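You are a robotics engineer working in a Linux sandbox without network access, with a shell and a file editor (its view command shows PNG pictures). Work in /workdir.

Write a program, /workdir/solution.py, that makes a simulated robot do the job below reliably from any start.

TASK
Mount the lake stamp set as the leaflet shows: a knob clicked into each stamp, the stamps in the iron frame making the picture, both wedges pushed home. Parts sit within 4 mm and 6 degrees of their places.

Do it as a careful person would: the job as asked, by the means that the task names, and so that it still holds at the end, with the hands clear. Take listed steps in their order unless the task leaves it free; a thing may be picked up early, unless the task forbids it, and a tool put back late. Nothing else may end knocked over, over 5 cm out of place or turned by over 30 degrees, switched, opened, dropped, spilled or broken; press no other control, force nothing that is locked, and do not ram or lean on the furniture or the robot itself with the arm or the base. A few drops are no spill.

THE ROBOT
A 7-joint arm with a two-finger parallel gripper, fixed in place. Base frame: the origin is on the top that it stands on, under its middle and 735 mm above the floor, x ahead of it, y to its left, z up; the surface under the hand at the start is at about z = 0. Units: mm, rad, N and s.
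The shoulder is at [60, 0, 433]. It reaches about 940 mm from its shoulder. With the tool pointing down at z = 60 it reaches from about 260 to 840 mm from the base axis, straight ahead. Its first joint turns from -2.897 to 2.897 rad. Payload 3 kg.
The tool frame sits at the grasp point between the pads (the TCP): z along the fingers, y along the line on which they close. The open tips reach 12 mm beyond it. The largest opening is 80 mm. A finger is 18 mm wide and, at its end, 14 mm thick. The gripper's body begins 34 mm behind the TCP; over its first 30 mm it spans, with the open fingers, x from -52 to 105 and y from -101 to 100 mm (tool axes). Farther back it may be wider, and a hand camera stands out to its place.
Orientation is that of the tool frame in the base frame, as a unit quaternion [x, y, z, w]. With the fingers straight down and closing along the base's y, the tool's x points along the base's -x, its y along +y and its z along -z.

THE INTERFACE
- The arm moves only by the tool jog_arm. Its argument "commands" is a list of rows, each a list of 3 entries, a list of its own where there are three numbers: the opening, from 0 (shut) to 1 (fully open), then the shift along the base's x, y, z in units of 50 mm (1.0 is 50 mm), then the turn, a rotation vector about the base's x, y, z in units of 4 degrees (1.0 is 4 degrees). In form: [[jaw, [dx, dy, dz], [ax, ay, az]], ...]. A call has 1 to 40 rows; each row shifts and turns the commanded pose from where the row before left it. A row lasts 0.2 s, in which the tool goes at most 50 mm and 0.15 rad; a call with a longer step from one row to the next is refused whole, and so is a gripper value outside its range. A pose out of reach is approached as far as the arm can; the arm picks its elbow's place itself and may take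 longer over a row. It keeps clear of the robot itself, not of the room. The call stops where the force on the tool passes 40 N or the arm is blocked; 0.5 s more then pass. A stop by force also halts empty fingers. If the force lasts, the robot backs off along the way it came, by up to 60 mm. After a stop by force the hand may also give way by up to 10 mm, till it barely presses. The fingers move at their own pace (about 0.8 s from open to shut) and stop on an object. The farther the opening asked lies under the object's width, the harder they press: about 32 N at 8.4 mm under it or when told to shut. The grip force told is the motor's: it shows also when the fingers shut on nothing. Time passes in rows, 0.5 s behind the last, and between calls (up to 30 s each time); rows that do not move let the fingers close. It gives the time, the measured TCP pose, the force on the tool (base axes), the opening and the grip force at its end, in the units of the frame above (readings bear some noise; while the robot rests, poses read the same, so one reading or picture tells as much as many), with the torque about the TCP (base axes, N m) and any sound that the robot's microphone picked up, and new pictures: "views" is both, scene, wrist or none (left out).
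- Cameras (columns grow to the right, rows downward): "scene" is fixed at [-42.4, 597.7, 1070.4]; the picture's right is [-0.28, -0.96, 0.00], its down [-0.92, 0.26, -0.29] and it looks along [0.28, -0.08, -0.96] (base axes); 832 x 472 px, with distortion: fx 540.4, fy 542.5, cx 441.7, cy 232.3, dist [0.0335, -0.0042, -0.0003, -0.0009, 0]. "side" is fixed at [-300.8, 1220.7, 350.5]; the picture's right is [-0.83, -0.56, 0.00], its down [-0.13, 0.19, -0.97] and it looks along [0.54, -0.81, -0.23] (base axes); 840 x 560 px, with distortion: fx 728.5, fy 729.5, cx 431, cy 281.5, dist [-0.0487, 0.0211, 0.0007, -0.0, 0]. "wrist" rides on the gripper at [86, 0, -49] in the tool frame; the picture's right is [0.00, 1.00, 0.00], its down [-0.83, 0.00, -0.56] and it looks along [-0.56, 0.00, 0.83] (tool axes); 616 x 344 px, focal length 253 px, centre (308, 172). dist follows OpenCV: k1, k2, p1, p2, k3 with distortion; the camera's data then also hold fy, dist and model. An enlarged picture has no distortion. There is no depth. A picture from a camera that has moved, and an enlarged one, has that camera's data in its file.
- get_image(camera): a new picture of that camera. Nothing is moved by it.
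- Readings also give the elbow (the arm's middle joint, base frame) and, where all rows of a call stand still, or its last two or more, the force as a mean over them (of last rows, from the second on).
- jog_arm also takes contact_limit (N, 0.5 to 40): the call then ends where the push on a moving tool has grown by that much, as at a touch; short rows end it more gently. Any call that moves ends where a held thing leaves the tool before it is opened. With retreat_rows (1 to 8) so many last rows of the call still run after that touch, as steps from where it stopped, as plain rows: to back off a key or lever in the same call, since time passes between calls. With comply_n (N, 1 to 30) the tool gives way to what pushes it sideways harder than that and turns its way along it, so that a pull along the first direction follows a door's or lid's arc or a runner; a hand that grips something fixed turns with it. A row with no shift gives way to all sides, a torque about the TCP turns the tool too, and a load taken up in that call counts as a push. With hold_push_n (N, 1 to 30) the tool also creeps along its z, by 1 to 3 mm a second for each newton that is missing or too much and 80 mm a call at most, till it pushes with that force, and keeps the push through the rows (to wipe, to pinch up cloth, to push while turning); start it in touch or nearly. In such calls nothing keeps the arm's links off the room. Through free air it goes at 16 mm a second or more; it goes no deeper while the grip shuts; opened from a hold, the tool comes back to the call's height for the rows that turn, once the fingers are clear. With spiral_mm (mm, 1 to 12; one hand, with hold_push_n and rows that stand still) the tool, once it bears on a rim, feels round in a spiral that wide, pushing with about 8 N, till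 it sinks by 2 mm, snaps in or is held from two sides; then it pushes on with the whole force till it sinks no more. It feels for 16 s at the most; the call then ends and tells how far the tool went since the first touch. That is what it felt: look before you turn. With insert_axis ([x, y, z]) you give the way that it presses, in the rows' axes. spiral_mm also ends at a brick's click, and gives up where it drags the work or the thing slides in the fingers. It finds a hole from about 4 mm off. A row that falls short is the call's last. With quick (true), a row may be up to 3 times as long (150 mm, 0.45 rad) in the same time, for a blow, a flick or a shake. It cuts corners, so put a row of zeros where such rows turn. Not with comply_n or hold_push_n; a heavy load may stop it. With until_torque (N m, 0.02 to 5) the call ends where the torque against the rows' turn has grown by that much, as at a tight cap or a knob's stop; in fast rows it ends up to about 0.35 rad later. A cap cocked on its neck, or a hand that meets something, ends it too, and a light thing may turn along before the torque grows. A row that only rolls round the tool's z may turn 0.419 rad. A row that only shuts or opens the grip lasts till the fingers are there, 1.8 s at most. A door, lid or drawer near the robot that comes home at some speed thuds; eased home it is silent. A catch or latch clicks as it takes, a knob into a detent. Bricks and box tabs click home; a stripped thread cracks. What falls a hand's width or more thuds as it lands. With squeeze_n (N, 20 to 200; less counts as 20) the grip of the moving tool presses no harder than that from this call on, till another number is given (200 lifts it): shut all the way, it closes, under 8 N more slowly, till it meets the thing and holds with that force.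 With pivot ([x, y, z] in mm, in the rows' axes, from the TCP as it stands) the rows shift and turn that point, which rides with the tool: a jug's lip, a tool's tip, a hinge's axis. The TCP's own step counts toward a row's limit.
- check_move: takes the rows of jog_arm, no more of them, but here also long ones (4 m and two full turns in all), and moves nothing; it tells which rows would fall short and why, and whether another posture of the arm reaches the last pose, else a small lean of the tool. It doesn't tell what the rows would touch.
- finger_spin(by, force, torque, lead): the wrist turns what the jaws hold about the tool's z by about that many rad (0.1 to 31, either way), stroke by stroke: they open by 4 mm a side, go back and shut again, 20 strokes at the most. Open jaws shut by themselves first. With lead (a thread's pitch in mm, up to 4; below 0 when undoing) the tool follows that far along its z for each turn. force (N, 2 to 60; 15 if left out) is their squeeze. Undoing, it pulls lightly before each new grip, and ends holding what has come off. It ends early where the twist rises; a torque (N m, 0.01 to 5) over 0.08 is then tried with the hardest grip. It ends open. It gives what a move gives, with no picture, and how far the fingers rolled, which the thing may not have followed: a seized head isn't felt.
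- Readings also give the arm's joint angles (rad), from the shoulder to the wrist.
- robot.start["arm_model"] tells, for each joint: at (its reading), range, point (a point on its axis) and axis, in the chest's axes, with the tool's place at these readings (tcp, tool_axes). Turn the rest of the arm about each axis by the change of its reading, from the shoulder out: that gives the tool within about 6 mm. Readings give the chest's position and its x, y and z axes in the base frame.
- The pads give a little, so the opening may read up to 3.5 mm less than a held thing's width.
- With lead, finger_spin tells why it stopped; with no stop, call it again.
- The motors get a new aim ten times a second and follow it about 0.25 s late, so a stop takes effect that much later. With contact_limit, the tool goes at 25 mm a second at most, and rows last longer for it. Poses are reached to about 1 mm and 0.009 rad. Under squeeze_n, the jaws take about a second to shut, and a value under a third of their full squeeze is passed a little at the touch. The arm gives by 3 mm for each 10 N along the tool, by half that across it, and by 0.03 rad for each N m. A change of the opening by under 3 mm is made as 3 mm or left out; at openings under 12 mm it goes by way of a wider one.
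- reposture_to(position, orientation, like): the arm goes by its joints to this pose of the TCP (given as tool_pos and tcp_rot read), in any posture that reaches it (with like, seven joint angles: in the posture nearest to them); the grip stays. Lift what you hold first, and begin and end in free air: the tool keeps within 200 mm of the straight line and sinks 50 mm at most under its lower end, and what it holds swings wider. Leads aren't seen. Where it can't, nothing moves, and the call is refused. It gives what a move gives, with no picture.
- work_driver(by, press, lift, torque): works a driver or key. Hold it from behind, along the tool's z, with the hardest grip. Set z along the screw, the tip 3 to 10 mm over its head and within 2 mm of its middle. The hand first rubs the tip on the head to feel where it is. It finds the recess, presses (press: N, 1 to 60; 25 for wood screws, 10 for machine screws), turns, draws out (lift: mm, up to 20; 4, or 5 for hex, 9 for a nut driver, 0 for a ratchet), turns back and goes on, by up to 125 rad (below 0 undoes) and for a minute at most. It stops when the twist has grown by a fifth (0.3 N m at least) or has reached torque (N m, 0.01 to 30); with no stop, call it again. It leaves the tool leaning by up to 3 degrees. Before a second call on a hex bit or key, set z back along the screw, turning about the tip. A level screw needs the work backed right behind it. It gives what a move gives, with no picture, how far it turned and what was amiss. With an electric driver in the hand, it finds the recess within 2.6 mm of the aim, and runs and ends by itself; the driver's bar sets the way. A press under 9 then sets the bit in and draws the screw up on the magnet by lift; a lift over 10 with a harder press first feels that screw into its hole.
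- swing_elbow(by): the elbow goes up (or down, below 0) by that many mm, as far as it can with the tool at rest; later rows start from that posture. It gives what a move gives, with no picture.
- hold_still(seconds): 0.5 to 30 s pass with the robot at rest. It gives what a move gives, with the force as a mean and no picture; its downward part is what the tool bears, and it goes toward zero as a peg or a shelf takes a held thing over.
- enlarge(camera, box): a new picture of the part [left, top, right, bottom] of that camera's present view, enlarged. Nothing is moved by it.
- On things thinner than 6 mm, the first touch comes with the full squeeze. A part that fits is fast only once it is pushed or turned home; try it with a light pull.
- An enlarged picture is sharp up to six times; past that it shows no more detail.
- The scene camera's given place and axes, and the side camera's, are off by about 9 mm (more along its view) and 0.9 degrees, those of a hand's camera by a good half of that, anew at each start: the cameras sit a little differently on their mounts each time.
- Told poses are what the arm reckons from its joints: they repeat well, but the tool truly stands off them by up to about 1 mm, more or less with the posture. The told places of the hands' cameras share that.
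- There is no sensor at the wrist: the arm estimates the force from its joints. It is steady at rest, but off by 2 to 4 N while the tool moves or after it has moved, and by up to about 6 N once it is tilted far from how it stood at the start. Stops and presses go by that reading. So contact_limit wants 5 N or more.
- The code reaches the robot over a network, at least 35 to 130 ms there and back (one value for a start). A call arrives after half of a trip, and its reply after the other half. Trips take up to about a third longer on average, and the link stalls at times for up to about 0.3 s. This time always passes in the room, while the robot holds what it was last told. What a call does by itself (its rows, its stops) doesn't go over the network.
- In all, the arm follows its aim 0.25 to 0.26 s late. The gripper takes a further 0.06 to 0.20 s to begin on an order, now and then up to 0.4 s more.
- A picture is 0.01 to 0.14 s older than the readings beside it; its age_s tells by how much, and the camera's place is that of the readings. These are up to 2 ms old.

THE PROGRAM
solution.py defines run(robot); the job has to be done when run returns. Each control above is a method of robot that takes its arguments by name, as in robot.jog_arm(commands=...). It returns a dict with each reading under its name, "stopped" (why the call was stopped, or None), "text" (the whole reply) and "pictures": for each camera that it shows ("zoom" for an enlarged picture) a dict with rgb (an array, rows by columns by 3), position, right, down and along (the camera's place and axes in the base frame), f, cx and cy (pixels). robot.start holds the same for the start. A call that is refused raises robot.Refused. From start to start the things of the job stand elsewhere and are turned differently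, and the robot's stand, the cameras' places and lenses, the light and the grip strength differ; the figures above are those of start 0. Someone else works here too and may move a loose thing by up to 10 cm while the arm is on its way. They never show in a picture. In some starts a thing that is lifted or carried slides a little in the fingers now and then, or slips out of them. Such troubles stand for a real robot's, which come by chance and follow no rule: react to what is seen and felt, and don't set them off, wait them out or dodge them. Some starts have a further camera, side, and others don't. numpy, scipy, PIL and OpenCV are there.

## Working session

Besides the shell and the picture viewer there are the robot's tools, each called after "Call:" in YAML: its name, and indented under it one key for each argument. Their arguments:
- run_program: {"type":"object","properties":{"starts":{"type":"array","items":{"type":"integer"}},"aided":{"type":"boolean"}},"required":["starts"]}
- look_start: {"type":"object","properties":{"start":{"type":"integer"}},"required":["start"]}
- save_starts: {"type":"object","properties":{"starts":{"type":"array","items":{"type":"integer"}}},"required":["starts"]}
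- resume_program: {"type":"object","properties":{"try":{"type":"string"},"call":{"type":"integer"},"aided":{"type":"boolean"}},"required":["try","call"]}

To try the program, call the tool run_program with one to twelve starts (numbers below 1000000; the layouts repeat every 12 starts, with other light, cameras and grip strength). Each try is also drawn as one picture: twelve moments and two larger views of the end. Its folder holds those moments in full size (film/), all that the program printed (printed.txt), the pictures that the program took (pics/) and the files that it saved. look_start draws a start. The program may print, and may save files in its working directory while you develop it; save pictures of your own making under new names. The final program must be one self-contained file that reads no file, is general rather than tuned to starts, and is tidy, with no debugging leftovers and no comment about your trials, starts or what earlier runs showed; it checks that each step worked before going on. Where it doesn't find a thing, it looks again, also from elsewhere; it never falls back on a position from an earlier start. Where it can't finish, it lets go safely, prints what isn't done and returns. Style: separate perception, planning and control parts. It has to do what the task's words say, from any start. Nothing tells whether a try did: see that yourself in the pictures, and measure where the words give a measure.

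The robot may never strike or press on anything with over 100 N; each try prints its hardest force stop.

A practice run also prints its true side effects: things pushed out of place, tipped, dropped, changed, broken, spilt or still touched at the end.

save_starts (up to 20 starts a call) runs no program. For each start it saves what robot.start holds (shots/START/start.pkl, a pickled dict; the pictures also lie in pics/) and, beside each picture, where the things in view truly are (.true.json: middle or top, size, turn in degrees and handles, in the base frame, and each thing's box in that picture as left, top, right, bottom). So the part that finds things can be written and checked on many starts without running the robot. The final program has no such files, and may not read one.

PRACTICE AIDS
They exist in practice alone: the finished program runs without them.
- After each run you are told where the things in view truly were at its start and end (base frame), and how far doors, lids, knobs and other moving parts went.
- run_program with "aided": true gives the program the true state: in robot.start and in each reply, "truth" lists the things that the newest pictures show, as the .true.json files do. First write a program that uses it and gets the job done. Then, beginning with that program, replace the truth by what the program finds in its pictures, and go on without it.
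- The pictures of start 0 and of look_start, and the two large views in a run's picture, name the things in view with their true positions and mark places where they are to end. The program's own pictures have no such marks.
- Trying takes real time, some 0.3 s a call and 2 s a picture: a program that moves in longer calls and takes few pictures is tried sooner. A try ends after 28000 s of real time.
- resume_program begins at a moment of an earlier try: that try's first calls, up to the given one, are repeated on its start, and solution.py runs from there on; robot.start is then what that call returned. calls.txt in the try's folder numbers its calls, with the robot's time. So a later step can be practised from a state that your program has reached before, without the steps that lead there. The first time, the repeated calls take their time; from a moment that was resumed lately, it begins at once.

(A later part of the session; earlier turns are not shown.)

```bash
cd /workdir && cat src/00_head* src/10_kit* src/80_job*
```

```text
"""Mount the lake stamp set in the order of its leaflet.

Row by row from the back, three stamps go into the iron frame and a knob is clicked into each;
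then the short wedge and the long wedge are pushed home. A lying knob is first stood in a rack,
so that it can be taken from above. Lengths are in mm and angles in degrees, but for the arm's
joints. Poses are 4 x 4 matrices in the base frame unless their name or comment tells otherwise.
"""
import base64
import collections
import functools
import itertools
from dataclasses import dataclass, replace

import cv2
import numpy as np
from scipy.optimize import least_squares
from scipy.spatial.transform import Rotation


class Setback(Exception):
    """A step has not worked; the job looks again and tries anew."""


# ======================================================================================
# Geometry
# ======================================================================================

def shift(x=0.0, y=0.0, z=0.0):
    pose = np.eye(4)
    pose[:3, 3] = x, y, z
    return pose


def turn(x=0.0, y=0.0, z=0.0):
    """The pose that turns by this rotation vector."""
    pose = np.eye(4)
    pose[:3, :3] = Rotation.from_rotvec([x, y, z], degrees=True).as_matrix()
    return pose


def nudge(step):
    """The pose for a shift (first three numbers) and a rotation vector (last three)."""
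    return shift(*step[:3]) @ turn(*step[3:])


def moved(pose, offset):
    """The pose shifted along the base's axes."""
    return shift(*offset) @ pose


def inverse(pose):
    return np.linalg.inv(pose)


def place(pose, points):
    """Points moved by a pose; a stack of poses gives a stack of point sets."""
    points = np.asarray(points, float)
    if points.ndim == 1:
        return pose[..., :3, :3] @ points + pose[..., :3, 3]
    return points @ np.swapaxes(pose[..., :3, :3], -1, -2) + pose[..., None, :3, 3]


def origin(pose):
    return pose[..., :3, 3]


def length(vectors):
    return np.linalg.norm(vectors, axis=-1)


def unit(vectors):
    return vectors / np.maximum(length(vectors), 1e-9)[..., None]


def turn_between(start, end):
    """The rotation vector, in base axes, that takes one pose to another."""
    change = end[..., :3, :3] @ np.swapaxes(start[..., :3, :3], -1, -2)
    return Rotation.from_matrix(change).as_rotvec(degrees=True)


def separation(first, second):
    """How far apart two poses are; a degree counts as a mm."""
    return length(origin(first) - origin(second)) + length(turn_between(first, second))


def heading(vector):
    return np.degrees(np.arctan2(vector[..., 1], vector[..., 0]))


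def wrapped(angle):
    return (angle + 180) % 360 - 180


def tilt_of(pose):
    """How far the pose's z axis is from pointing up."""
    return np.degrees(np.arccos(np.clip(pose[..., 2, 2], -1, 1)))


def box(low, high):
    """A box, as the matrix that maps the cube from -1 to 1 on it."""
    low, high = np.array(low, float), np.array(high, float)
    return shift(*(low + high) / 2) @ np.diag([*np.abs(high - low) / 2, 1])


def slab(x, y, width, depth, top, bottom=0.0):
    return box((x - width / 2, y - depth / 2, bottom), (x + width / 2, y + depth / 2, top))


def corners(boxes):
    return place(boxes, list(itertools.product((-1, 1), repeat=3)))


def gaps(first, second):
    """The least distance that parts two boxes, pair by pair; 0 or less where they meet."""
    ours, theirs = np.swapaxes(first[:, :3, :3], 1, 2), np.swapaxes(second[:, :3, :3], 1, 2)
    edges = np.concatenate([ours, theirs], 1)
    crossed = np.cross(ours[:, :, None], theirs[:, None]).reshape(-1, 9, 3)
    axes = unit(np.concatenate([edges, crossed], 1))
    apart = np.abs(axes @ (origin(first) - origin(second))[..., None])[..., 0]
    return (apart - np.abs(axes @ np.swapaxes(edges, 1, 2)).sum(2)).max(1)


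def clearance(bodies, obstacles, ample=20.0):
    """How near each body (a row of boxes) comes to the obstacles, up to an ample distance."""
    ours, theirs = np.abs(bodies[..., :3, :3]).sum(-1), np.abs(obstacles[:, :3, :3]).sum(-1)
    apart = np.abs(origin(bodies)[:, :, None] - origin(obstacles)) - ours[:, :, None] - theirs
    body, part, obstacle = np.nonzero(apart.max(-1) < ample)
    nearest = np.full(len(bodies), float(ample))
    np.minimum.at(nearest, body, gaps(bodies[body, part], obstacles[obstacle]))
    return nearest


def lathe(profile, sides=20):
    """Points on a body of revolution about z, from (height, radius) pairs."""
    angles = np.linspace(0, 2 * np.pi, sides, endpoint=False)
    return np.array([(r * np.cos(a), r * np.sin(a), z) for z, r in profile for a in angles])


DOWN = turn(y=180)
NO_BOXES = np.zeros((0, 4, 4))


# ======================================================================================
# The kit
# Its axes: origin on the table under the iron frame's middle, x to the picture's right,
# y towards the leaflet. The frame can slide on the mat; its axes start out as the kit's.
# ======================================================================================

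MAT_SIZE, MAT_TOP = (680, 330), 6.0
FRAME_OUTER, FRAME_INNER, FRAME_MOUTH = (188.5, 142.3), (168.5, 122.5), (172.2, 125.8)
FRAME_TOP, FRAME_FLOOR, BRASS_WIDTH = 26.0, 11.0, 60.4
RACK_TOP = 18.0
RACKS = [slab(230, 60, 178, 24, RACK_TOP), slab(-215, 125, 228, 24, RACK_TOP)]
RACK_HOLES = [(155 + 50 * i, 60, RACK_TOP) for i in range(4)] + \
             [(-115 - 50 * i, 125, RACK_TOP) for i in range(5)]
WEDGE_STANDS = [slab(215, 128, 126, 22, 20), slab(0, -122, 181, 22, 20)]
FRAME_WALLS = np.array([slab(side * 89.25, 0, 10, 142.5, FRAME_TOP) for side in (-1, 1)] +
                       [slab(0, side * 66.25, 188.5, 10, FRAME_TOP) for side in (-1, 1)])
FRAME_ROOM = slab(0, 0, *FRAME_OUTER, 80)
ROOM_WALL = slab(0, 440, 2400, 110, 1200)
FIXTURES = np.array([*RACKS, *WEDGE_STANDS, ROOM_WALL])
GROUND = np.array([slab(0, 0, 4000, 4000, 0, -200), slab(0, 0, *MAT_SIZE, MAT_TOP, -200),
                   slab(0, 0, *FRAME_INNER, FRAME_FLOOR, -200)])

# The leaflet stands behind the mat. Its axes: origin at the middle of its foot, z up its face.
LEAFLET_WIDTH, LEAFLET_LEAN = 420.0, turn(x=-27.7)
LEAFLET_REST = shift(0, 182, 0) @ LEAFLET_LEAN
LEAFLET = box((-LEAFLET_WIDTH / 2 - 2, -1, -10), (LEAFLET_WIDTH / 2 + 2, 150, 310))

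# A stamp's axes: origin at its hole, in the top face; x and y as in the picture.
STAMP_HEIGHT = 20.0
STAMP_ROWS = [(35, {"treetop": 63, "cloud": 41, "bird": 53}),
              (45, {"trunk": 49, "hillside": 71, "peak": 37}),
              (31, {"ripple": 43, "shore": 67, "bay": 47})]

# A knob's axes: origin at the tip of its peg, z towards its head.
KNOB_LENGTH, KNOB_PEG, KNOB_HEAD, KNOB_WIDTH = 41.0, 10.0, 33.0, 17.0
KNOB_PROFILE = [(0, 2.5), (1.3, 3.75), (9.9, 3.75), (10, 6), (13, 6), (19, 5), (27, 8.5), (38.5, 8.5),
                (40.3, 7), (41, 4.5)]
KNOB_SLOPE, KNOB_LYING_HEIGHT = 9.0, 7.4  # of its axis and its middle, as it lies on peg and head
SEATED = shift(z=-KNOB_PEG)  # a knob in the axes of the hole that it stands in

# A wedge's axes: origin under the middle of its blade, x along it, z up its handle.
WEDGE_THICKNESS, WEDGE_BLADE, WEDGE_HEIGHT, WEDGE_HANDLE = 8.0, 24.0, 66.0, 28.0


@dataclass(eq=False)
class Design:
    """What a part is like, and its pose in the frame's axes once it is mounted."""
    name: str
    kind: str
    size: tuple
    boxes: np.ndarray
    hulls: list  # the points of each of its convex parts
    painted: list  # the same for what has its one strong colour: of a stamp, the red rubber
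    home: np.ndarray = None

    @property
    def title(self):
        return self.kind if self.name == self.kind else f"{self.name} {self.kind}"


def stamp_designs():
    designs, back = {}, FRAME_INNER[1] / 2 - 0.5
    for depth, row in STAMP_ROWS:
        left = -FRAME_INNER[0] / 2 + 0.5
        for name, width in row.items():
            home = shift(left + width / 2, back - depth / 2, FRAME_FLOOR + STAMP_HEIGHT)
            boxes = np.array([slab(0, 0, width, depth, 0, -STAMP_HEIGHT)])
            rubber = corners(np.array([slab(0, 0, width - 3, depth - 3, 1 - STAMP_HEIGHT, -STAMP_HEIGHT)]))
            designs[name] = Design(name, "stamp", (width, depth), boxes, corners(boxes), rubber, home)
            left += width + 1
        back -= depth + 1
    return designs


def wedge_design(name, span, home):
    boxes = np.array([slab(0, 0, span, WEDGE_THICKNESS, WEDGE_BLADE),
                      slab(0, 0, WEDGE_HANDLE, WEDGE_THICKNESS, WEDGE_HEIGHT, WEDGE_BLADE)])
    return Design(name, "wedge", (span, WEDGE_THICKNESS), boxes, corners(boxes), corners(boxes), home)


STAMPS = stamp_designs()
KNOB_HULLS = [lathe(KNOB_PROFILE[:3]), lathe(KNOB_PROFILE[3:6]), lathe(KNOB_PROFILE[5:])]
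KNOB_BOXES = np.array([slab(0, 0, 7.5, 7.5, 10), slab(0, 0, 12, 12, 23, 10), slab(0, 0, 17, 17, 41, 23)])
KNOB = Design("knob", "knob", (KNOB_WIDTH, KNOB_WIDTH), KNOB_BOXES, KNOB_HULLS, KNOB_HULLS)
WEDGES = {"short": wedge_design("short", 112, shift(80, 4.2, FRAME_FLOOR) @ turn(z=90)),
          "long": wedge_design("long", 167, shift(0, -57, FRAME_FLOOR))}
WEDGE_RESTS = {"short": shift(215, 128, MAT_TOP), "long": shift(0, -122, MAT_TOP)}


@dataclass(eq=False)
class Thing:
    """A part where it was last seen, and how well it matched the pictures there."""
    design: Design
    pose: np.ndarray
    match: float = 0.0
    inspected: bool = False  # seen from close by
    knobbed: bool = False  # of a stamp: its knob has clicked in

    @property
    def boxes(self):
        own = self.pose @ self.design.boxes
        return np.concatenate([own, self.knob.boxes]) if self.knobbed else own

    @property
    def knob(self):
        return Thing(KNOB, self.pose @ SEATED)

    @property
    def hulls(self):
        return [place(self.pose, hull) for hull in self.design.hulls]

    @property
    def painted(self):
        return [place(self.pose, hull) for hull in self.design.painted]

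    @property
    def middle(self):
        points = corners(self.design.boxes).reshape(-1, 3)
        return place(self.pose, (points.min(0) + points.max(0)) / 2)


def ground_height(kit, point):
    """The height of the table, the mat or the frame's floor under a point."""
    local = place(inverse(GROUND) @ inverse(kit), point)
    return max(place(kit @ top, (0, 0, 1))[2] for top in GROUND[(np.abs(local[:, :2]) < 1).all(1)])


def lying_knob(x, y, ground, yaw, slope=KNOB_SLOPE):
    """The pose of a knob whose middle lies over a point; the yaw runs from its peg to its head."""
    height = np.interp(slope, (0, KNOB_SLOPE), (KNOB_WIDTH / 2, KNOB_LYING_HEIGHT))
    return shift(x, y, ground + height) @ turn(z=yaw) @ turn(y=90 - slope) @ shift(z=-KNOB_LENGTH / 2)


# ======================================================================================
# The job
# ======================================================================================

class Job:
    """Works on the first step of the leaflet that is not done, until none is left."""

    PATIENCE = 20  # actions in a row that may pass without a further step being done

    def __init__(self, robot):
        chain, self.scene, self.arm = Chain(robot.start), Scene(), Arm(robot)
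        self.pilot, self.planner = Pilot(self.arm, chain, self.scene), Planner(chain, self.scene)
        self.eyes = Eyes(self.arm, self.pilot, self.scene)
        self.hand = Hand(self.arm, self.pilot, self.eyes, self.planner)
        self.refusals = collections.Counter()  # how often the hand could not get at each part
        self.nudges = collections.Counter()  # how often each stamp has been pushed in the frame
        self.reviewed_for = self.set_stamp  # the action before which the frame was last found in order

    def open_steps(self):
        """The steps that are not done, in order: a name, the action and the design that it is for."""
        mounted = [thing.design for thing in self.scene.things if self.scene.is_mounted(thing)]
        knobbed = [thing.design for thing in self.scene.things if thing.knobbed]
        steps = []
        for _, row in STAMP_ROWS:
            stamps = [STAMPS[name] for name in row]
            steps += [(stamp.title, self.set_stamp, stamp) for stamp in stamps if stamp not in mounted]
            steps += [(f"{stamp.name} knob", self.fit_knob, stamp) for stamp in stamps if stamp not in knobbed]
        return steps + [(wedge.title, self.set_wedge, wedge) for wedge in WEDGES.values() if wedge not in mounted]

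    def run(self):
        fewest, idle = np.inf, 0
        while (self.open_steps() or self.reviewed_for != self.withdraw) and idle < self.PATIENCE:
            steps = self.open_steps()
            fewest, idle = (len(steps), 0) if len(steps) < fewest else (fewest, idle + 1)
            self.attempt(steps[0][0] if steps else "last look", self.advance)
        self.attempt("clearing the hand", self.withdraw)
        left = ", ".join(name for name, _, _ in self.open_steps())
        print(f"Not done: {left}." if left else "The stamp set is mounted.")

    def attempt(self, name, action):
        try:
            action()
        except (Setback, self.arm.robot.Refused) as setback:
            print(f"{name}: {setback}")
            self.reviewed_for = None

    def advance(self):
        """Brings the scene up to date, does one action, and looks at what has come of it."""
        if self.scene.leaflet is None:
            self.eyes.find_kit()
        self.free_hand()
        self.eyes.update()
        upcoming = [action for _, action, _ in self.open_steps()] + [self.withdraw]
        if self.reviewed_for != upcoming[0]:
            self.eyes.review_frame()
            self.eyes.update()
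            self.reviewed_for = upcoming[0]
        for _, action, design in self.open_steps()[:1]:
            if not any(self.nudge(thing) for thing in self.scene.strays()):
                strays = [thing for thing in self.scene.strays() if thing.design is not design]
                self.relay(self.easiest(strays)) if strays else action(design)
        self.eyes.inspect_new()

    def free_hand(self):
        """Puts down what the hand still holds."""
        if self.hand.held is None:
            return
        self.arm.set_fingers(0)
        if self.arm.width < 4:
            return self.hand.hold()
        if self.hand.held.design.kind != "stamp" and tilt_of(self.arm.pose @ inverse(self.hand.grasp.hold)) < 20:
            self.attempt("putting back", self.hand.stand)
        for _ in range(2):
            if self.hand.held is not None:
                self.attempt("putting down", self.hand.lay_down)
        if self.hand.held is not None:
            self.hand.let_go()

    def withdraw(self):
        self.free_hand()
        self.arm.move(at_least(self.arm.pose, 200))

    def part(self, design):
        """The part of a design that is easiest to get at."""
        if not self.scene.all_of(design):
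            self.eyes.search()
        if not self.scene.all_of(design):
            raise Setback(f"no {design.title} is in sight")
        return self.easiest(self.scene.all_of(design))

    def easiest(self, things):
        return min(things, key=lambda thing: (self.refusals[thing], self.planner.effort(thing)))

    def relay(self, thing):
        """Lays a part where it has room all round; with no fair grasp, pushes it out of its corner."""
        pick = self.planner.relay_pick(thing)
        poor = pick is None or thing.design is KNOB and pick.cost > POOR_GRASP
        if poor and (stroke := self.planner.stroke(thing, self.planner.slides_out(thing))):
            return self.hand.shove(thing, *stroke)
        if pick is None:
            thing.inspected = False
            self.refusals[thing] += 1
            raise Setback(f"the hand cannot get at the {thing.design.title}")
        self.hand.take(thing, pick)
        self.hand.lay_down()

    def nudge(self, thing):
        """Pushes a stamp that lies near its place towards it; tells whether there was a way to."""
        stroke = self.nudges[thing] < 3 and self.planner.stroke(thing, self.planner.slides_home(thing))
        if stroke:
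            self.nudges[thing] += 1
            self.reviewed_for = None
            self.hand.shove(thing, *stroke)
        return bool(stroke)

    def fetch(self, thing, goals):
        """Takes a part if it can go straight to one of the goals; else moves it, and tells so."""
        pick = self.planner.direct_pick(thing, goals)
        self.hand.take(thing, pick) if pick else self.relay(thing)
        return pick is not None

    def set_stamp(self, design):
        stamp, goals = self.part(design), self.planner.stamp_goals(design)
        if self.fetch(stamp, goals):
            self.hand.set_stamp(goals)

    def upright(self, design):
        """A knob or a wedge that stands so that it can be taken from above, if that is reached."""
        thing = self.part(design)
        if tilt_of(thing.pose) > 20:
            if not self.fetch(thing, self.planner.rack_goals(thing)):
                return None
            self.hand.stand()
        return thing

    def fit_knob(self, design):
        stamp, knob = self.part(design), self.upright(KNOB)
        if knob and self.fetch(knob, self.planner.knob_goals(stamp)):
            self.hand.click_knob(stamp)

    def set_wedge(self, design):
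        wedge, goals = self.part(design), self.planner.wedge_goals(design)
        if not self.planner.direct_pick(wedge, goals):
            wedge = self.upright(design)
        if wedge and self.fetch(wedge, goals):
            self.hand.set_wedge(goals)


def run(robot):
    Job(robot).run()
```

```bash
cd /workdir && cat src/60_control* src/62_pilot* src/66_hand*
```

```text
# ======================================================================================
# Control
# ======================================================================================

class Arm:
    """Moves the arm and the fingers, and keeps their latest readings."""

    def __init__(self, robot):
        self.robot, self.opening = robot, FULL_OPENING
        self.read(robot.start)
        self.aim = self.pose

    def read(self, reply):
        self.pose = shift(*reply["tool_pos"])
        self.pose[:3, :3] = Rotation.from_quat(reply["tcp_rot"]).as_matrix()
        self.joints = np.array(reply["joint angles"])
        self.force = np.array(reply["ft_force"])
        self.width = reply["gripper_width"]
        self.clicked = any(sound in str(reply.get("heard")) for sound in ("snap", "click"))
        self.stopped = reply["stopped"]

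    def row(self, step=np.zeros(3), twist=np.zeros(3)):
        return [self.opening / FULL_OPENING, (step / 50).tolist(), (twist / 4).tolist()]

    def rows(self, poses, stride=40.0, swing=8.0):
        """Rows from the present aim through these poses."""
        rows = []
        for last, pose in zip([self.aim, *poses], poses):
            step, twist = origin(pose) - origin(last), turn_between(last, pose)
            count = int(np.ceil(max(length(step) / stride, length(twist) / swing, 1)))
            rows += [self.row(step / count, twist / count)] * count
        return rows

    def jog(self, poses, stride=40.0, **options):
        """Goes through the poses; tells whether it was stopped on the way."""
        rows = self.rows(poses, stride) + [self.row()]
        for first in range(0, len(rows), 40):
            self.read(self.robot.jog_arm(commands=rows[first:first + 40], **options))
            if self.stopped:
                self.aim = self.pose
                if "left the tool" in self.stopped:
                    raise Setback("the part has slipped out of the fingers")
                return True
        self.aim = poses[-1]
        return False

    def move(self, *poses, stride=40.0):
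        """Goes through the poses in free air, and checks that it has come to the last."""
        stopped = self.jog(poses, stride)
        miss = length(origin(self.pose) - origin(poses[-1]))
        astray = miss > 5 or length(turn_between(self.pose, poses[-1])) > 3
        self.aim = self.pose
        if stopped or astray:
            raise Setback(f"the arm has stopped {miss:.0f} mm short")

    def feel(self, *poses, limit=8.0, stride=2.5):
        """Goes through the poses, slowly to the last, till it touches something; tells how far
        short it has stayed."""
        for pose in poses:
            stopped = self.jog([pose], stride if pose is poses[-1] else 5.0, contact_limit=limit)
            self.aim = self.pose
            if stopped:
                break
        return length(origin(self.pose) - origin(poses[-1]))

    def press(self, most):
        """Pushes down step by step up to a force or a click, and eases off; tells if it clicked."""
        for _ in range(int(most / 4)):
            if self.clicked or self.force[2] > most or self.jog([moved(self.aim, (0, 0, -1.5))]):
                break
        clicked = self.clicked
        self.jog([self.pose])
        return clicked

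    def can_follow(self, poses):
        rows = self.rows(poses, stride=1000, swing=90)
        return "would fall short" not in self.robot.check_move(commands=rows)["text"]

    def set_fingers(self, opening):
        self.opening = float(np.clip(opening, 0, FULL_OPENING))
        self.read(self.robot.jog_arm(commands=[self.row()] * 2))

    def raise_elbow(self):
        self.read(self.robot.swing_elbow(by=150))
        self.aim = self.pose

    def reposture(self, pose, joints):
        try:
            self.read(self.robot.reposture_to(
                position=origin(pose).tolist(), like=joints.tolist(),
                orientation=Rotation.from_matrix(pose[:3, :3]).as_quat().tolist()))
        except self.robot.Refused as refusal:
            raise Setback("the arm cannot change its posture") from refusal
        self.aim = self.pose

    def picture(self, camera="wrist", box=None):
        if box is None:
            return self.robot.get_image(camera=camera)["pictures"][camera]
        return self.robot.enlarge(camera=camera, box=box)["pictures"]["zoom"]


class Pilot:
    """Takes the hand through the room on planned routes."""

    def __init__(self, arm, chain, scene):
        self.arm, self.chain, self.scene = arm, chain, scene
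        self.load = NO_BOXES  # what the hand holds, in the tool's axes

    @property
    def body(self):
        return np.concatenate([HAND, finger_boxes(max(self.arm.opening, self.arm.width)), self.load])

    def travel(self, goal, *onward):
        """Goes to a pose in free air, in a posture that can go on through the onward poses."""
        arm, obstacles = self.arm, self.scene.obstacles()
        for remedy in (None, self.draw_out, arm.raise_elbow, lambda: self.change_posture(goal)):
            if remedy:
                remedy()
            found = routes(self.chain, arm.pose, arm.joints, goal, self.body, obstacles)
            for route in itertools.islice(found, 2):
                if arm.can_follow([*route, *onward]):
                    arm.move(*route)
                    return
        raise Setback("the arm finds no way there")

    def draw_out(self):
        """Moves to where the arm has more freedom: off its stand, or in from full stretch."""
        start = self.arm.pose
        step = unit(origin(start)[:2]) * np.clip(480 - length(origin(start)[:2]), -130, 130)
        for share, rise in ((1, 100), (1, 40), (0.5, 10)):
            goal = moved(start, (*share * step, rise))
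            if is_clear(np.array([start, goal]), self.body, self.scene.obstacles()) and self.arm.can_follow([goal]):
                return self.arm.move(goal)

    def change_posture(self, goal):
        """Goes by the joints, high above everything, to the usual posture over a goal."""
        arm, high = self.arm, at_least([self.arm.pose, goal], 320)
        arm.jog(high[:1])
        ends, strain = self.chain.solve(high[1:])
        swing = self.chain.forward(np.linspace(arm.joints, ends[0], 30))[0]
        if np.isfinite(strain[0]) and clearance(swing[:, None] @ self.body, self.scene.obstacles()).min() > 15:
            arm.reposture(high[1], ends[0])

    def take_viewpoint(self, poses, costs):
        """Goes to the easiest of these poses."""
        choice = easiest(self.chain, np.array(poses), np.array(costs), self.arm.joints, self.body,
                         self.scene.obstacles())
        for pose in choice[:3]:
            try:
                return self.travel(pose)
            except Setback:
                continue
        raise Setback("the camera cannot be brought there")


class Hand:
    """Takes parts, carries them and leaves them, and checks each step by touch."""

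    PROBES = [(0, 0), (2, 0), (-2, 0), (4.2, 0), (0, 0), (0, 1.8), (0, -1.8), (-4, 0), (6.2, 0)]  # for a hole

    def __init__(self, arm, pilot, eyes, planner):
        self.arm, self.pilot, self.eyes, self.planner = arm, pilot, eyes, planner
        self.scene, self.held = planner.scene, None
        self.planned, self.grasp = None, None  # the grasp as it was meant, and as it has come out
        self.up = None  # which way was up, in the tool's axes, as the part was taken

    def hold(self, thing=None, tool=None):
        """Notes that the hand, at this pose, holds a part; or that it is empty."""
        self.held, self.pilot.load = thing, NO_BOXES
        if thing is not None:
            self.grasp = replace(self.planned, hold=inverse(thing.pose) @ tool)
            self.pilot.load = inverse(tool) @ thing.boxes

    def go_before(self, reach):
        try:
            self.pilot.travel(reach.short_by(), reach.tool)
        except Setback:
            self.planner.failures.append(reach.tool)
            raise

    def give_up(self, reach, reason):
        self.planner.failures.append(reach.tool)
        self.arm.move(reach.short_by(), stride=15)
        raise Setback(reason)

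    def grip(self, thing, pick):
        """Looks at a part once more, comes down on it and shuts the fingers."""
        self.arm.set_fingers(pick.opening)
        self.go_before(pick)
        self.eyes.check(thing)
        pick, thing.inspected = pick.for_part_at(thing.pose), False
        if self.arm.feel(pick.short_by(25), pick.tool) > 2.5:
            self.give_up(pick, f"the fingers have met something at the {thing.design.title}")
        tool = self.arm.pose @ shift(y=place(inverse(self.arm.pose), origin(pick.tool))[1])
        self.arm.set_fingers(0)
        as_planned = -4.5 < self.arm.width - pick.grasp.width < 2
        if not (as_planned or thing.design is KNOB and pick.grasp.cost >= FINE_GRASP and self.arm.width > 8):
            self.arm.set_fingers(pick.opening)
            self.give_up(pick, f"the fingers have missed the {thing.design.title}")
        if thing.design is KNOB and self.arm.width < KNOB_WIDTH:
            thing.pose = squared(thing, tool)
        self.scene.forget(thing)
        self.planned = pick.grasp if as_planned else replace(pick.grasp, width=self.arm.width + 10)
        self.up = tool[2, :3]
        self.hold(thing, tool)
        return pick

    def take(self, thing, pick):
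        self.arm.move(self.grip(thing, pick).short_by(), stride=15)

    def shove(self, thing, start, end):
        """Comes down behind a part with the fingers shut, and pushes it gently."""
        self.arm.set_fingers(0)
        self.go_before(start)
        thing.inspected = False
        if self.arm.feel(start.short_by(25), start.tool) > 2.5:
            self.give_up(start, f"the fingers have met something behind the {thing.design.title}")
        self.arm.feel(end.tool, limit=7)
        self.planner.failures.append(start.tool)
        thing.pose = moved(thing.pose, 0.8 * (origin(self.arm.pose) - origin(start.tool)))
        self.arm.move(moved(self.arm.pose, start.back * APPROACH[-1]), stride=15)
        self.arm.set_fingers(FULL_OPENING)

    def best_put(self, goals, near=None):
        puts = self.planner.puts(self.held, self.grasp, goals)
        if not puts and separation(self.planned.hold, self.grasp.hold) < 6:
            puts = [replace(put, grasp=self.grasp).for_part_at(put.part)
                    for put in self.planner.puts(self.held, self.planned, goals)]
        if not puts:
            raise Setback(f"the {self.held.design.title} cannot be put there as it is held")
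        return puts[0] if near is None else min(puts, key=lambda put: put.cost + separation(put.tool, near) / 10)

    def bring(self, goals):
        """Carries the part to before the best of the goals, and sees there how a stamp is held."""
        put = self.best_put(goals)
        for _ in range(3):
            self.go_before(put)
            if self.held.design.kind != "stamp":
                return put
            self.held.pose = self.arm.pose @ inverse(self.grasp.hold)
            self.eyes.check_held(self.held)
            self.hold(self.held, self.arm.pose)
            put = self.best_put(goals, near=put.tool)
            if separation(put.short_by(), self.arm.pose) < 12:
                return put
        raise Setback(f"the {self.held.design.title} keeps sliding in the fingers")

    def leave(self, put, pose):
        """Opens the fingers, notes the part at this pose and draws back."""
        thing = self.held
        self.arm.set_fingers(put.opening)
        thing.pose = pose
        self.scene.things.append(thing)
        self.hold()
        self.arm.aim = self.arm.pose
        self.arm.move(moved(self.arm.pose, put.back * APPROACH[-1]), stride=15)

    def lay_down(self):
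        """Lowers the part on a free spot till it touches, and lets go."""
        put = self.best_put(self.planner.spare_goals(self.held, self.grasp))
        self.go_before(put)
        if self.arm.feel(put.short_by(28), put.short_by(-1.0), limit=6) > 25:
            self.give_up(put, f"something lies where the {self.held.design.title} was to go")
        self.leave(put, put.part)

    def let_go(self):
        """The last resort: lowers the part where it is till it touches, and opens the fingers."""
        self.arm.feel(moved(self.arm.pose, (0, 0, -self.arm.pose[2, 3])), limit=6)
        self.arm.set_fingers(self.arm.width + 2 * RELEASE_GAP)
        self.hold()
        self.arm.move(moved(self.arm.pose, (0, 0, APPROACH[-1])), stride=15)

    def sink(self, put, limit):
        """Feels for the hole under what the hand holds, lifting it between tries, and sinks it in.
        A part that has slid in the fingers is off towards what was down as it was taken."""
        across, deep = unit(np.cross(put.tool[:3, 1], (0, 0, 1))), 7.0
        across *= np.copysign(1, across @ put.tool[:3, :3] @ self.up)
        for ahead, aside in self.PROBES:
            seat = moved(put.tool, ahead * across + aside * put.tool[:3, 1])
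            short = self.arm.feel(moved(seat, put.back * 17), seat, limit=limit, stride=1.5)
            if short < deep or self.arm.clicked:
                return
            deep = short - 3.5
            self.arm.jog([moved(self.arm.pose, put.back * 6)])
        self.give_up(put, f"the {self.held.design.title} has missed its hole")

    def stand(self):
        """Stands a knob in a rack, or a wedge in its stand."""
        put = self.bring(self.planner.rack_goals(self.held))
        self.sink(put, limit=8)
        self.leave(put, put.part)

    def set_stamp(self, goals):
        """Lowers a stamp into the frame clear of its neighbours, slides it to them and lets go."""
        put, stamp = self.bring(goals), self.held
        aside = self.scene.frame[:3, :3] @ (2, -2, 0)
        if self.arm.feel(moved(put.short_by(25), aside), moved(put.tool, aside)) > 3.5:
            self.give_up(put, f"the {stamp.design.title} has met something in the frame")
        self.arm.move(put.tool)
        floor = place(self.scene.frame, origin(stamp.design.home))[2]
        self.leave(put, moved(put.part, (0, 0, floor - put.part[2, 3])))

    def click_knob(self, stamp):
        """Pushes a knob into a stamp till it clicks; with the fingertips, if it slides in the grip."""
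        put, knob = self.bring(self.planner.knob_goals(stamp)), self.held
        self.eyes.check(stamp, knob)
        put = self.best_put(self.planner.knob_goals(stamp), near=put.tool)
        self.sink(put, limit=13)
        clicked = self.arm.press(28)
        self.leave(put, put.part)
        if not clicked:
            top = moved(put.tool, (0, 0, place(put.part, (0, 0, KNOB_LENGTH))[2] + FINGER_TIP - put.tool[2, 3]))
            self.arm.set_fingers(0)
            self.arm.feel(moved(top, (0, 0, 12)), top, stride=1.5)
            clicked = self.arm.press(30)
            self.arm.move(put.short_by(), stride=15)
        if not clicked:
            raise Setback(f"the knob has not clicked into the {stamp.design.title}")
        stamp.knobbed = True
        self.scene.forget(knob)

    def set_wedge(self, goals):
        """Lowers a wedge over the frame's wall, shoves the stamps in with it and pushes it home."""
        put, wedge = self.bring(goals), self.held
        along, across = put.part[:3, 0], put.part[:3, 1]
        outward = across * np.sign(across @ (origin(put.part) - origin(self.scene.frame)))
        rim = FRAME_TOP - FRAME_FLOOR + 2
        if self.arm.feel(moved(put.short_by(35), 7 * outward), moved(put.short_by(rim), 7 * outward)) > 2.5:
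            self.give_up(put, f"the {wedge.design.title} has met something over the frame")
        for inward, aside in ((0, 0), (1.5, 0), (0, 2), (0, -2), (3, 0), (-2, 0), (4.5, 0)):
            seat = moved(put.tool, aside * along - inward * outward)
            self.arm.feel(moved(seat, put.back * rim - outward), limit=7, stride=1.5)
            if self.arm.feel(moved(seat, put.back * rim), seat, limit=12, stride=1.5) < 8:
                self.arm.press(20)
                return self.leave(put, self.arm.pose @ inverse(self.grasp.hold))
            self.arm.jog([moved(seat, put.back * rim)])
        self.give_up(put, f"the {wedge.design.title} has not gone into its gap")
```

```bash
cd /workdir && cat src/64_eyes* src/30_scene*
```

```text
class Eyes:
    """Takes the hand's camera to where it is needed, and keeps the scene up to date."""

    STATIONS = [(-320, 70), (0, 70), (320, 70), (320, -210), (0, -210), (-320, -210)]
    FURTHER = [(-160, 110), (160, 110), (-160, -90), (160, -90), (-470, 170), (470, 170), (-470, -100),
               (470, -100), (-300, -370), (0, -370), (-330, 260), (330, 260)]

    def __init__(self, arm, pilot, scene):
        self.arm, self.pilot, self.scene = arm, pilot, scene
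        self.camera, self.unfound = CAMERA, []

    def picture(self, target, half):
        """The wrist picture, enlarged to reach this far round a point."""
        whole = View(self.arm.robot.start["pictures"]["wrist"], self.arm.pose @ self.camera)
        reach = whole.size * min(0.5, half * whole.scale(target) / whole.size[1])
        middle = np.clip(whole.project(target), reach, whole.size - reach)
        return self.arm.picture(box=[int(edge) for edge in (*(middle - reach), *(middle + reach))])

    def screened(self, picture):
        """A picture just taken, with the fingers and the fixtures that hide a part of it."""
        screens = [self.arm.pose @ finger_boxes(self.arm.width), self.scene.fixtures()]
        return View(picture, self.arm.pose @ self.camera, np.concatenate(screens))

    def view(self, thing):
        """What the hand's camera shows round a part."""
        return self.screened(self.picture(thing.middle, max(40, 0.55 * thing.design.size[0] + 12)))

    def aim(self, points, distance, obstacles, earlier=(), sides=()):
        """Brings the camera to where it sees these points: from another place than earlier views,
        and from one of these sides, of which the first is best."""
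        target, kit_yaw = np.mean(points, axis=0), heading(self.scene.kit[:3, 0])
        stances = list(itertools.product((0, 80), range(0, 360, 30), (-25, -10, 5, 20, 35, 50)))
        poses = np.array([looking_at(target, distance + more, kit_yaw + yaw, pitch)
                          for more, yaw, pitch in stances])
        cameras = poses @ CAMERA
        costs = np.array([more / 60 + abs(pitch - 15) / 40 for more, _, pitch in stances])
        costs += [4 * hidden(origin(camera), points, obstacles).mean() for camera in cameras]
        for view in earlier:
            costs += 6 * ramp(length(cameras[:, :3, 2] - view.pose[:3, 2]), 0.65, 0.2)
        if len(sides):
            costs += np.min([rank + 12 * ramp(-cameras[:, :3, 2] @ side, 0.7, 0.2)
                             for rank, side in enumerate(sides)], axis=0)
        self.pilot.take_viewpoint(poses, costs)

    def overview(self, spot, earlier=()):
        """A wide view round a point of the kit's plan."""
        area = [(spot[0] + x, spot[1] + y, 25) for x in (-60, 0, 60) for y in (-60, 0, 60)]
        self.arm.set_fingers(FULL_OPENING)
        self.aim(place(self.scene.kit, area), 340, self.scene.fixtures(), earlier)
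        return self.screened(self.arm.picture())

    def spot_kit(self):
        """The kit's rough pose from above; if need be, the hand goes aside and looks as well."""
        for bearing in (None, 0, -60, 80):
            if bearing is not None:
                self.pilot.travel(turn(z=bearing) @ shift(400, 0, 400) @ DOWN)
            for camera in ("scene", "wrist"):
                kit, score = spot_kit(View(self.arm.picture(camera)))
                if score > 0.45:
                    return kit
        raise Setback("the iron frame is not in sight")

    def find_kit(self):
        """Spots the kit, then measures it and the hand camera's mount from close by."""
        kit = self.spot_kit()
        self.scene.kit = self.scene.frame = kit
        top, shots, wholes = place(kit, (0, 0, FRAME_TOP)), [], []
        self.arm.set_fingers(FULL_OPENING)
        for yaw, pitch, distance in ((90, 34, 260), (90, 0, 200), (180, 5, 230), (270, 0, 200),
                                     (0, 5, 230), (90, 30, 170)):
            yaws = heading(kit[:3, 0]) + yaw + np.array([0, -20, 20])
            self.pilot.take_viewpoint([looking_at(top, distance, yaw, pitch) for yaw in yaws], [0, 0.5, 0.5])
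            shots.append((self.picture(top, 115), self.arm.pose))
            wholes.append(self.arm.picture())
        steady = dict(wholes[0], rgb=np.median([picture["rgb"] for picture in wholes], axis=0))
        fits = [fit_frame(shots, steady, kit, depth) for depth in (-16, -8, 0, 8, 16)]
        kit, camera, share = max(fits, key=lambda fit: fit[2])
        if share < 0.72:
            raise Setback("the iron frame's edges are not clear")
        self.scene.kit, self.scene.frame, self.camera = kit, kit, camera
        self.scene.leaflet = fit_leaflet([self.overview((x, 130)) for x in (-230, 0, 230)], kit)
        self.scene.things = [Thing(WEDGES[name], kit @ rest) for name, rest in WEDGE_RESTS.items()]

    def review_frame(self):
        """Measures the frame anew, since it can slide, and the parts in it."""
        scene, top, views = self.scene, place(self.scene.frame, (0, 0, FRAME_TOP)), []
        rim = place(scene.frame, rim_points(*FRAME_OUTER, spacing=60)[0]) + (0, 0, 1)
        self.arm.set_fingers(FULL_OPENING)
        for _ in range(2):
            self.aim(rim, 220, scene.obstacles(), views)
            views.append(self.screened(self.picture(top, 115)))
        frame = follow_frame(views, scene.frame)
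        if frame is not None and separation(frame, scene.frame) > 1.2:
            scene.follow(frame)
        for thing in filter(scene.is_mounted, scene.things):
            found = fit_part(views, thing, LEVEL, shift(*thing.middle), scene.neighbours(thing))
            thing.inspected = found.match > GOOD_MATCH[thing.design.kind] and separation(found.pose, thing.pose) < 2.5
        self.inspect_new()

    def update(self):
        """Inspects what is in doubt, and searches if more is missing than was left unfound."""
        self.inspect_new()
        if self.scene.missing() != self.unfound:
            self.search()

    def search(self):
        """Looks for the missing parts, first round the hand, and inspects what it finds."""
        scene, earlier, self.scene.mirages = self.scene, {}, []
        here = tuple(place(inverse(scene.kit), origin(self.arm.pose))[:2])
        stations = sorted(self.STATIONS, key=lambda spot: length(np.subtract(spot, here)))
        for spot in [here] * (3 if len(scene.missing()) < 3 else 0) + stations + self.FURTHER + stations:
            if not scene.missing():
                break
            try:
                view = self.overview(spot, earlier.setdefault(spot, []))
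            except Setback:
                continue
            earlier[spot].append(view)
            middle = place(scene.kit, (*spot, MAT_TOP))
            scene.note_parts(view, middle, 240)
            if spot == here or len(earlier) >= len(stations) or not scene.missing():
                self.inspect_new()
                for design in scene.missing():
                    scene.note_toppled(view, middle, 200, design)
                self.inspect_new()
        self.unfound = scene.missing()

    def inspect_new(self):
        """Inspects the parts that were only sighted or have been touched, the nearest first."""
        while new := [thing for thing in self.scene.things if not thing.inspected]:
            self.inspect(min(new, key=lambda thing: length(thing.middle - origin(self.arm.pose))))

    def close_views(self, thing):
        """Views of a part from two places, as far as they can be reached; of a stamp, of one side."""
        views, points = [], corners(thing.pose @ thing.design.boxes).reshape(-1, 3)
        points = thing.middle + 0.6 * (points - thing.middle) + (0, 0, 4)
        sides = [thing.pose[:3, 2], -thing.pose[:3, 2]] if thing.design.kind == "stamp" else []
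        for _ in range(2):
            try:
                self.aim(points, max(170, 1.3 * thing.design.size[0]), self.scene.obstacles(thing), views, sides)
            except Setback:
                break
            views.append(self.view(thing))
            sides = [side for side in sides if side @ views[0].pose[:3, 2] < 0]
        return views

    def inspect(self, thing):
        """Measures a part from close by; it is forgotten if it isn't there."""
        scene, views = self.scene, self.close_views(thing)
        others, found = scene.neighbours(thing), replace(thing, match=0.0)
        if views:
            found = fit_part(views, thing, (6, 6, 4, 12, 12, 12), shift(*thing.middle), others)
            if scene.credit(found) < SURE_MATCH:
                found = max([found, *self.other_fits(views, thing, others)], key=scene.credit)
            found = settled(views, found, scene.kit, others)
        self.accept(thing, found)

    def other_fits(self, views, thing, others):
        """What else the views may show: the part in another attitude, or for red a missing part."""
        if thing.knobbed:
            guesses = guess_stamps(views[0], origin(thing.pose) + 3 * plan_grid(5), [thing.design], LEANS[:1])
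        elif thing.design.kind == "stamp" and views[0].facing(thing.pose) > 0:
            guesses = find_stamps(views[0], origin(thing.pose), 45, [thing.design], toppled=True)
        else:
            colour = COLOURS[thing.design.kind]
            designs = {thing.design, *[design for design in self.scene.missing() if COLOURS[design.kind] is colour]}
            return [fit_patch(views, design, thing.middle, others) for design in designs]
        return [fit_stamp(views, replace(thing, pose=guess.pose), (6, 6, 6, 12, 12, 12), None, others)
                for guess in guesses[:1]]

    def accept(self, thing, found):
        """Takes over what a close look has found of a part, and tells whether that was good."""
        good = self.scene.credit(found) > GOOD_MATCH[found.design.kind]
        thing.inspected = True
        if good:
            thing.design, thing.pose = found.design, found.pose
        elif not thing.knobbed:
            self.scene.forget(thing)
            self.scene.mirages.append(thing)
        return good

    def check(self, thing, held=None):
        """Measures a part once more, at the height and tilt known, if the hand's camera sees it.
        Of a knob or a wedge that stands up, one view from above tells only large moves."""
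        view, others = self.view(thing), self.scene.neighbours(thing) + [held] * (held is not None)
        points = thing.middle + 0.6 * (np.concatenate(thing.hulls) - thing.middle) + (0, 0, 3)
        edge_on = thing.design.kind == "stamp" and abs(view.facing(thing.pose)) < 0.4
        if edge_on or held is None and view.sees(points, self.scene.obstacles(thing)).mean() < 0.6:
            return
        found = fit_part([view], thing, (3, 3, 0.1, 0.15, 0.15, 4), shift(*thing.middle), others)
        if self.scene.credit(found) < GOOD_MATCH[thing.design.kind] - 0.1:
            thing.inspected = False
            raise Setback(f"the {thing.design.title} is not where it was")
        doubt = {"stamp": 0, "knob": 3.5, "wedge": 6}[thing.design.kind] * (tilt_of(thing.pose) < 20)
        if length(found.middle - thing.middle) > doubt:
            thing.pose = found.pose

    def check_held(self, stamp):
        """Sees whether a stamp has slid down or swung between the fingers; small changes are left
        to touch."""
        axes = shift(*origin(self.arm.pose)) @ turn(z=heading(self.arm.pose[:3, 1]))
        wedges = [other for other in self.scene.neighbours(stamp) if other.design.kind == "wedge"]
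        found = fit_part([self.view(stamp)], stamp, (0.3, 0.12, 4, 8, 0.6, 0.6), axes, wedges)
        if found.match > 0.65 and separation(found.pose, stamp.pose) > 6:
            stamp.pose = found.pose


# ======================================================================================
# Perception: what is known of the table
# ======================================================================================

class Scene:
    """The kit, the frame and the parts where they were last seen, but for the one in the hand."""

    def __init__(self):
        self.kit, self.frame, self.leaflet, self.things = None, None, None, []
        self.mirages = []  # sightings that a closer look has not borne out

    def fixtures(self):
        if self.kit is None:
            return ROBOT_STAND
        leaflet = self.kit @ LEAFLET_REST @ np.diag([2, 1, 1, 1]) if self.leaflet is None else self.leaflet
        return np.concatenate([ROBOT_STAND, self.frame @ FRAME_WALLS, self.kit @ FIXTURES, [leaflet @ LEAFLET]])

    def obstacles(self, without=None):
        others = [thing.boxes for thing in self.things if thing is not without]
        return np.concatenate([self.fixtures(), *others])

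    def all_of(self, design):
        return [thing for thing in self.things if thing.design is design]

    def knobs(self):
        """All knobs, also those in stamps."""
        return self.all_of(KNOB) + [thing.knob for thing in self.things if thing.knobbed]

    def neighbours(self, thing):
        """The other parts round a part; the knobs in stamps count as parts of their own."""
        others = [other for other in self.things if other is not thing]
        others += [stamp.knob for stamp in others if stamp.knobbed]
        return [other for other in others if length(other.middle - thing.middle) < 130]

    def missing(self):
        """The designs of which fewer parts are known than the kit has."""
        single = [design for design in (*STAMPS.values(), *WEDGES.values()) if not self.all_of(design)]
        return single + [KNOB] * (len(self.knobs()) < len(STAMPS))

    def credit(self, thing):
        """A part's match, less for each mm that it would reach into the ground or the leaflet."""
        solids = np.concatenate([self.kit @ GROUND, [self.leaflet @ LEAFLET]])
        inside = 1 - np.abs(place(inverse(solids), np.concatenate(thing.hulls)))
        depth = (inside * np.linalg.norm(solids[:, :3, :3], axis=1)[:, None]).min(-1).max()
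        return thing.match - 0.04 * max(0, depth - 3)

    def is_near_kit(self, point):
        return (np.abs(place(inverse(self.kit), point)[:2]) < (460, 350)).all()

    def forget(self, thing):
        if thing in self.things:
            self.things.remove(thing)

    def in_frame(self):
        """The parts that lie in or on the frame."""
        room = np.array([self.frame @ FRAME_ROOM @ np.diag([0.97, 0.97, 1, 1])])
        return [thing for thing in self.things if clearance(thing.boxes[None], room)[0] < -1]

    def follow(self, frame):
        """Takes over a new pose of the frame; the parts in it have moved with it."""
        for thing in self.in_frame():
            thing.pose = frame @ inverse(self.frame) @ thing.pose
        self.frame = frame

    def note(self, thing):
        """Keeps a part that has been sighted, if it can be real and is not known better."""
        rivals = [old for old in self.all_of(thing.design)
                  if thing.design is not KNOB or length(old.middle - thing.middle) < 11]
        doubts = [old for old in self.mirages if length(old.middle - thing.middle) < 20]
        real = self.is_near_kit(thing.middle) and self.credit(thing) > thing.match - 0.15 and len(doubts) < 2
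        if real and not any(old.inspected or old.knobbed or old.match > thing.match for old in rivals):
            self.things = [old for old in self.things if old not in rivals] + [thing]

    def note_parts(self, view, middle, half):
        """Keeps the parts that a view shows lying as usual round a point on the mat."""
        sure = [thing.design for thing in self.things if thing.inspected]
        stamps = [design for design in STAMPS.values() if design not in sure]
        for thing in (*find_stamps(view, middle + (0, 0, STAMP_HEIGHT - 2), half, stamps),
                      *find_knobs(view, self.kit, middle + (0, 0, KNOB_LYING_HEIGHT), half, self.knobs())):
            self.note(thing)

    def note_toppled(self, view, middle, half, design):
        """Keeps what may be a missing part in an unusual attitude: by its face, or by its colour."""
        point = middle + (0, 0, STAMP_HEIGHT)
        if design.kind == "stamp":
            for stamp in find_stamps(view, point, half, [design], toppled=True):
                self.note(stamp)
        patches = Patches(view, design, point, self.knobs() + self.things)
        least = {"knob": 90, "stamp": 250, "wedge": 500}[design.kind]
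        spots = patches.points[(patches.areas > least) & (patches.areas < 25 * least)]
        for spot in spots[np.argsort(length(spots - point))]:
            if length(spot - point) < half and design in self.missing():
                thing = Thing(design, turn(x=180 if design.kind == "stamp" else 90))
                self.note(replace(thing, pose=moved(thing.pose, spot - thing.middle)))

    def offset(self, thing):
        """A part's shift and turn from its place, in the frame's axes."""
        pose, home = inverse(self.frame) @ thing.pose, thing.design.home
        return origin(pose) - origin(home), turn_between(home, pose)

    def is_mounted(self, thing):
        """Whether a part is in its place. Stamps have some slack, which the wedges take out."""
        if thing.design is KNOB:
            return False
        offset, twist = self.offset(thing)
        if thing.design.kind == "wedge":
            twist[2] = wrapped(2 * twist[2]) / 2
        return length(offset[:2]) < 5.5 and abs(offset[2]) < 2 and length(twist) < 5.5

    def strays(self):
        return [thing for thing in self.in_frame() if not self.is_mounted(thing)]

    def outline(self, thing):
        """The least and the greatest x, y and z of a part, in the frame's axes."""
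        points = place(inverse(self.frame), np.concatenate(thing.hulls))
        return points.min(0), points.max(0)
```

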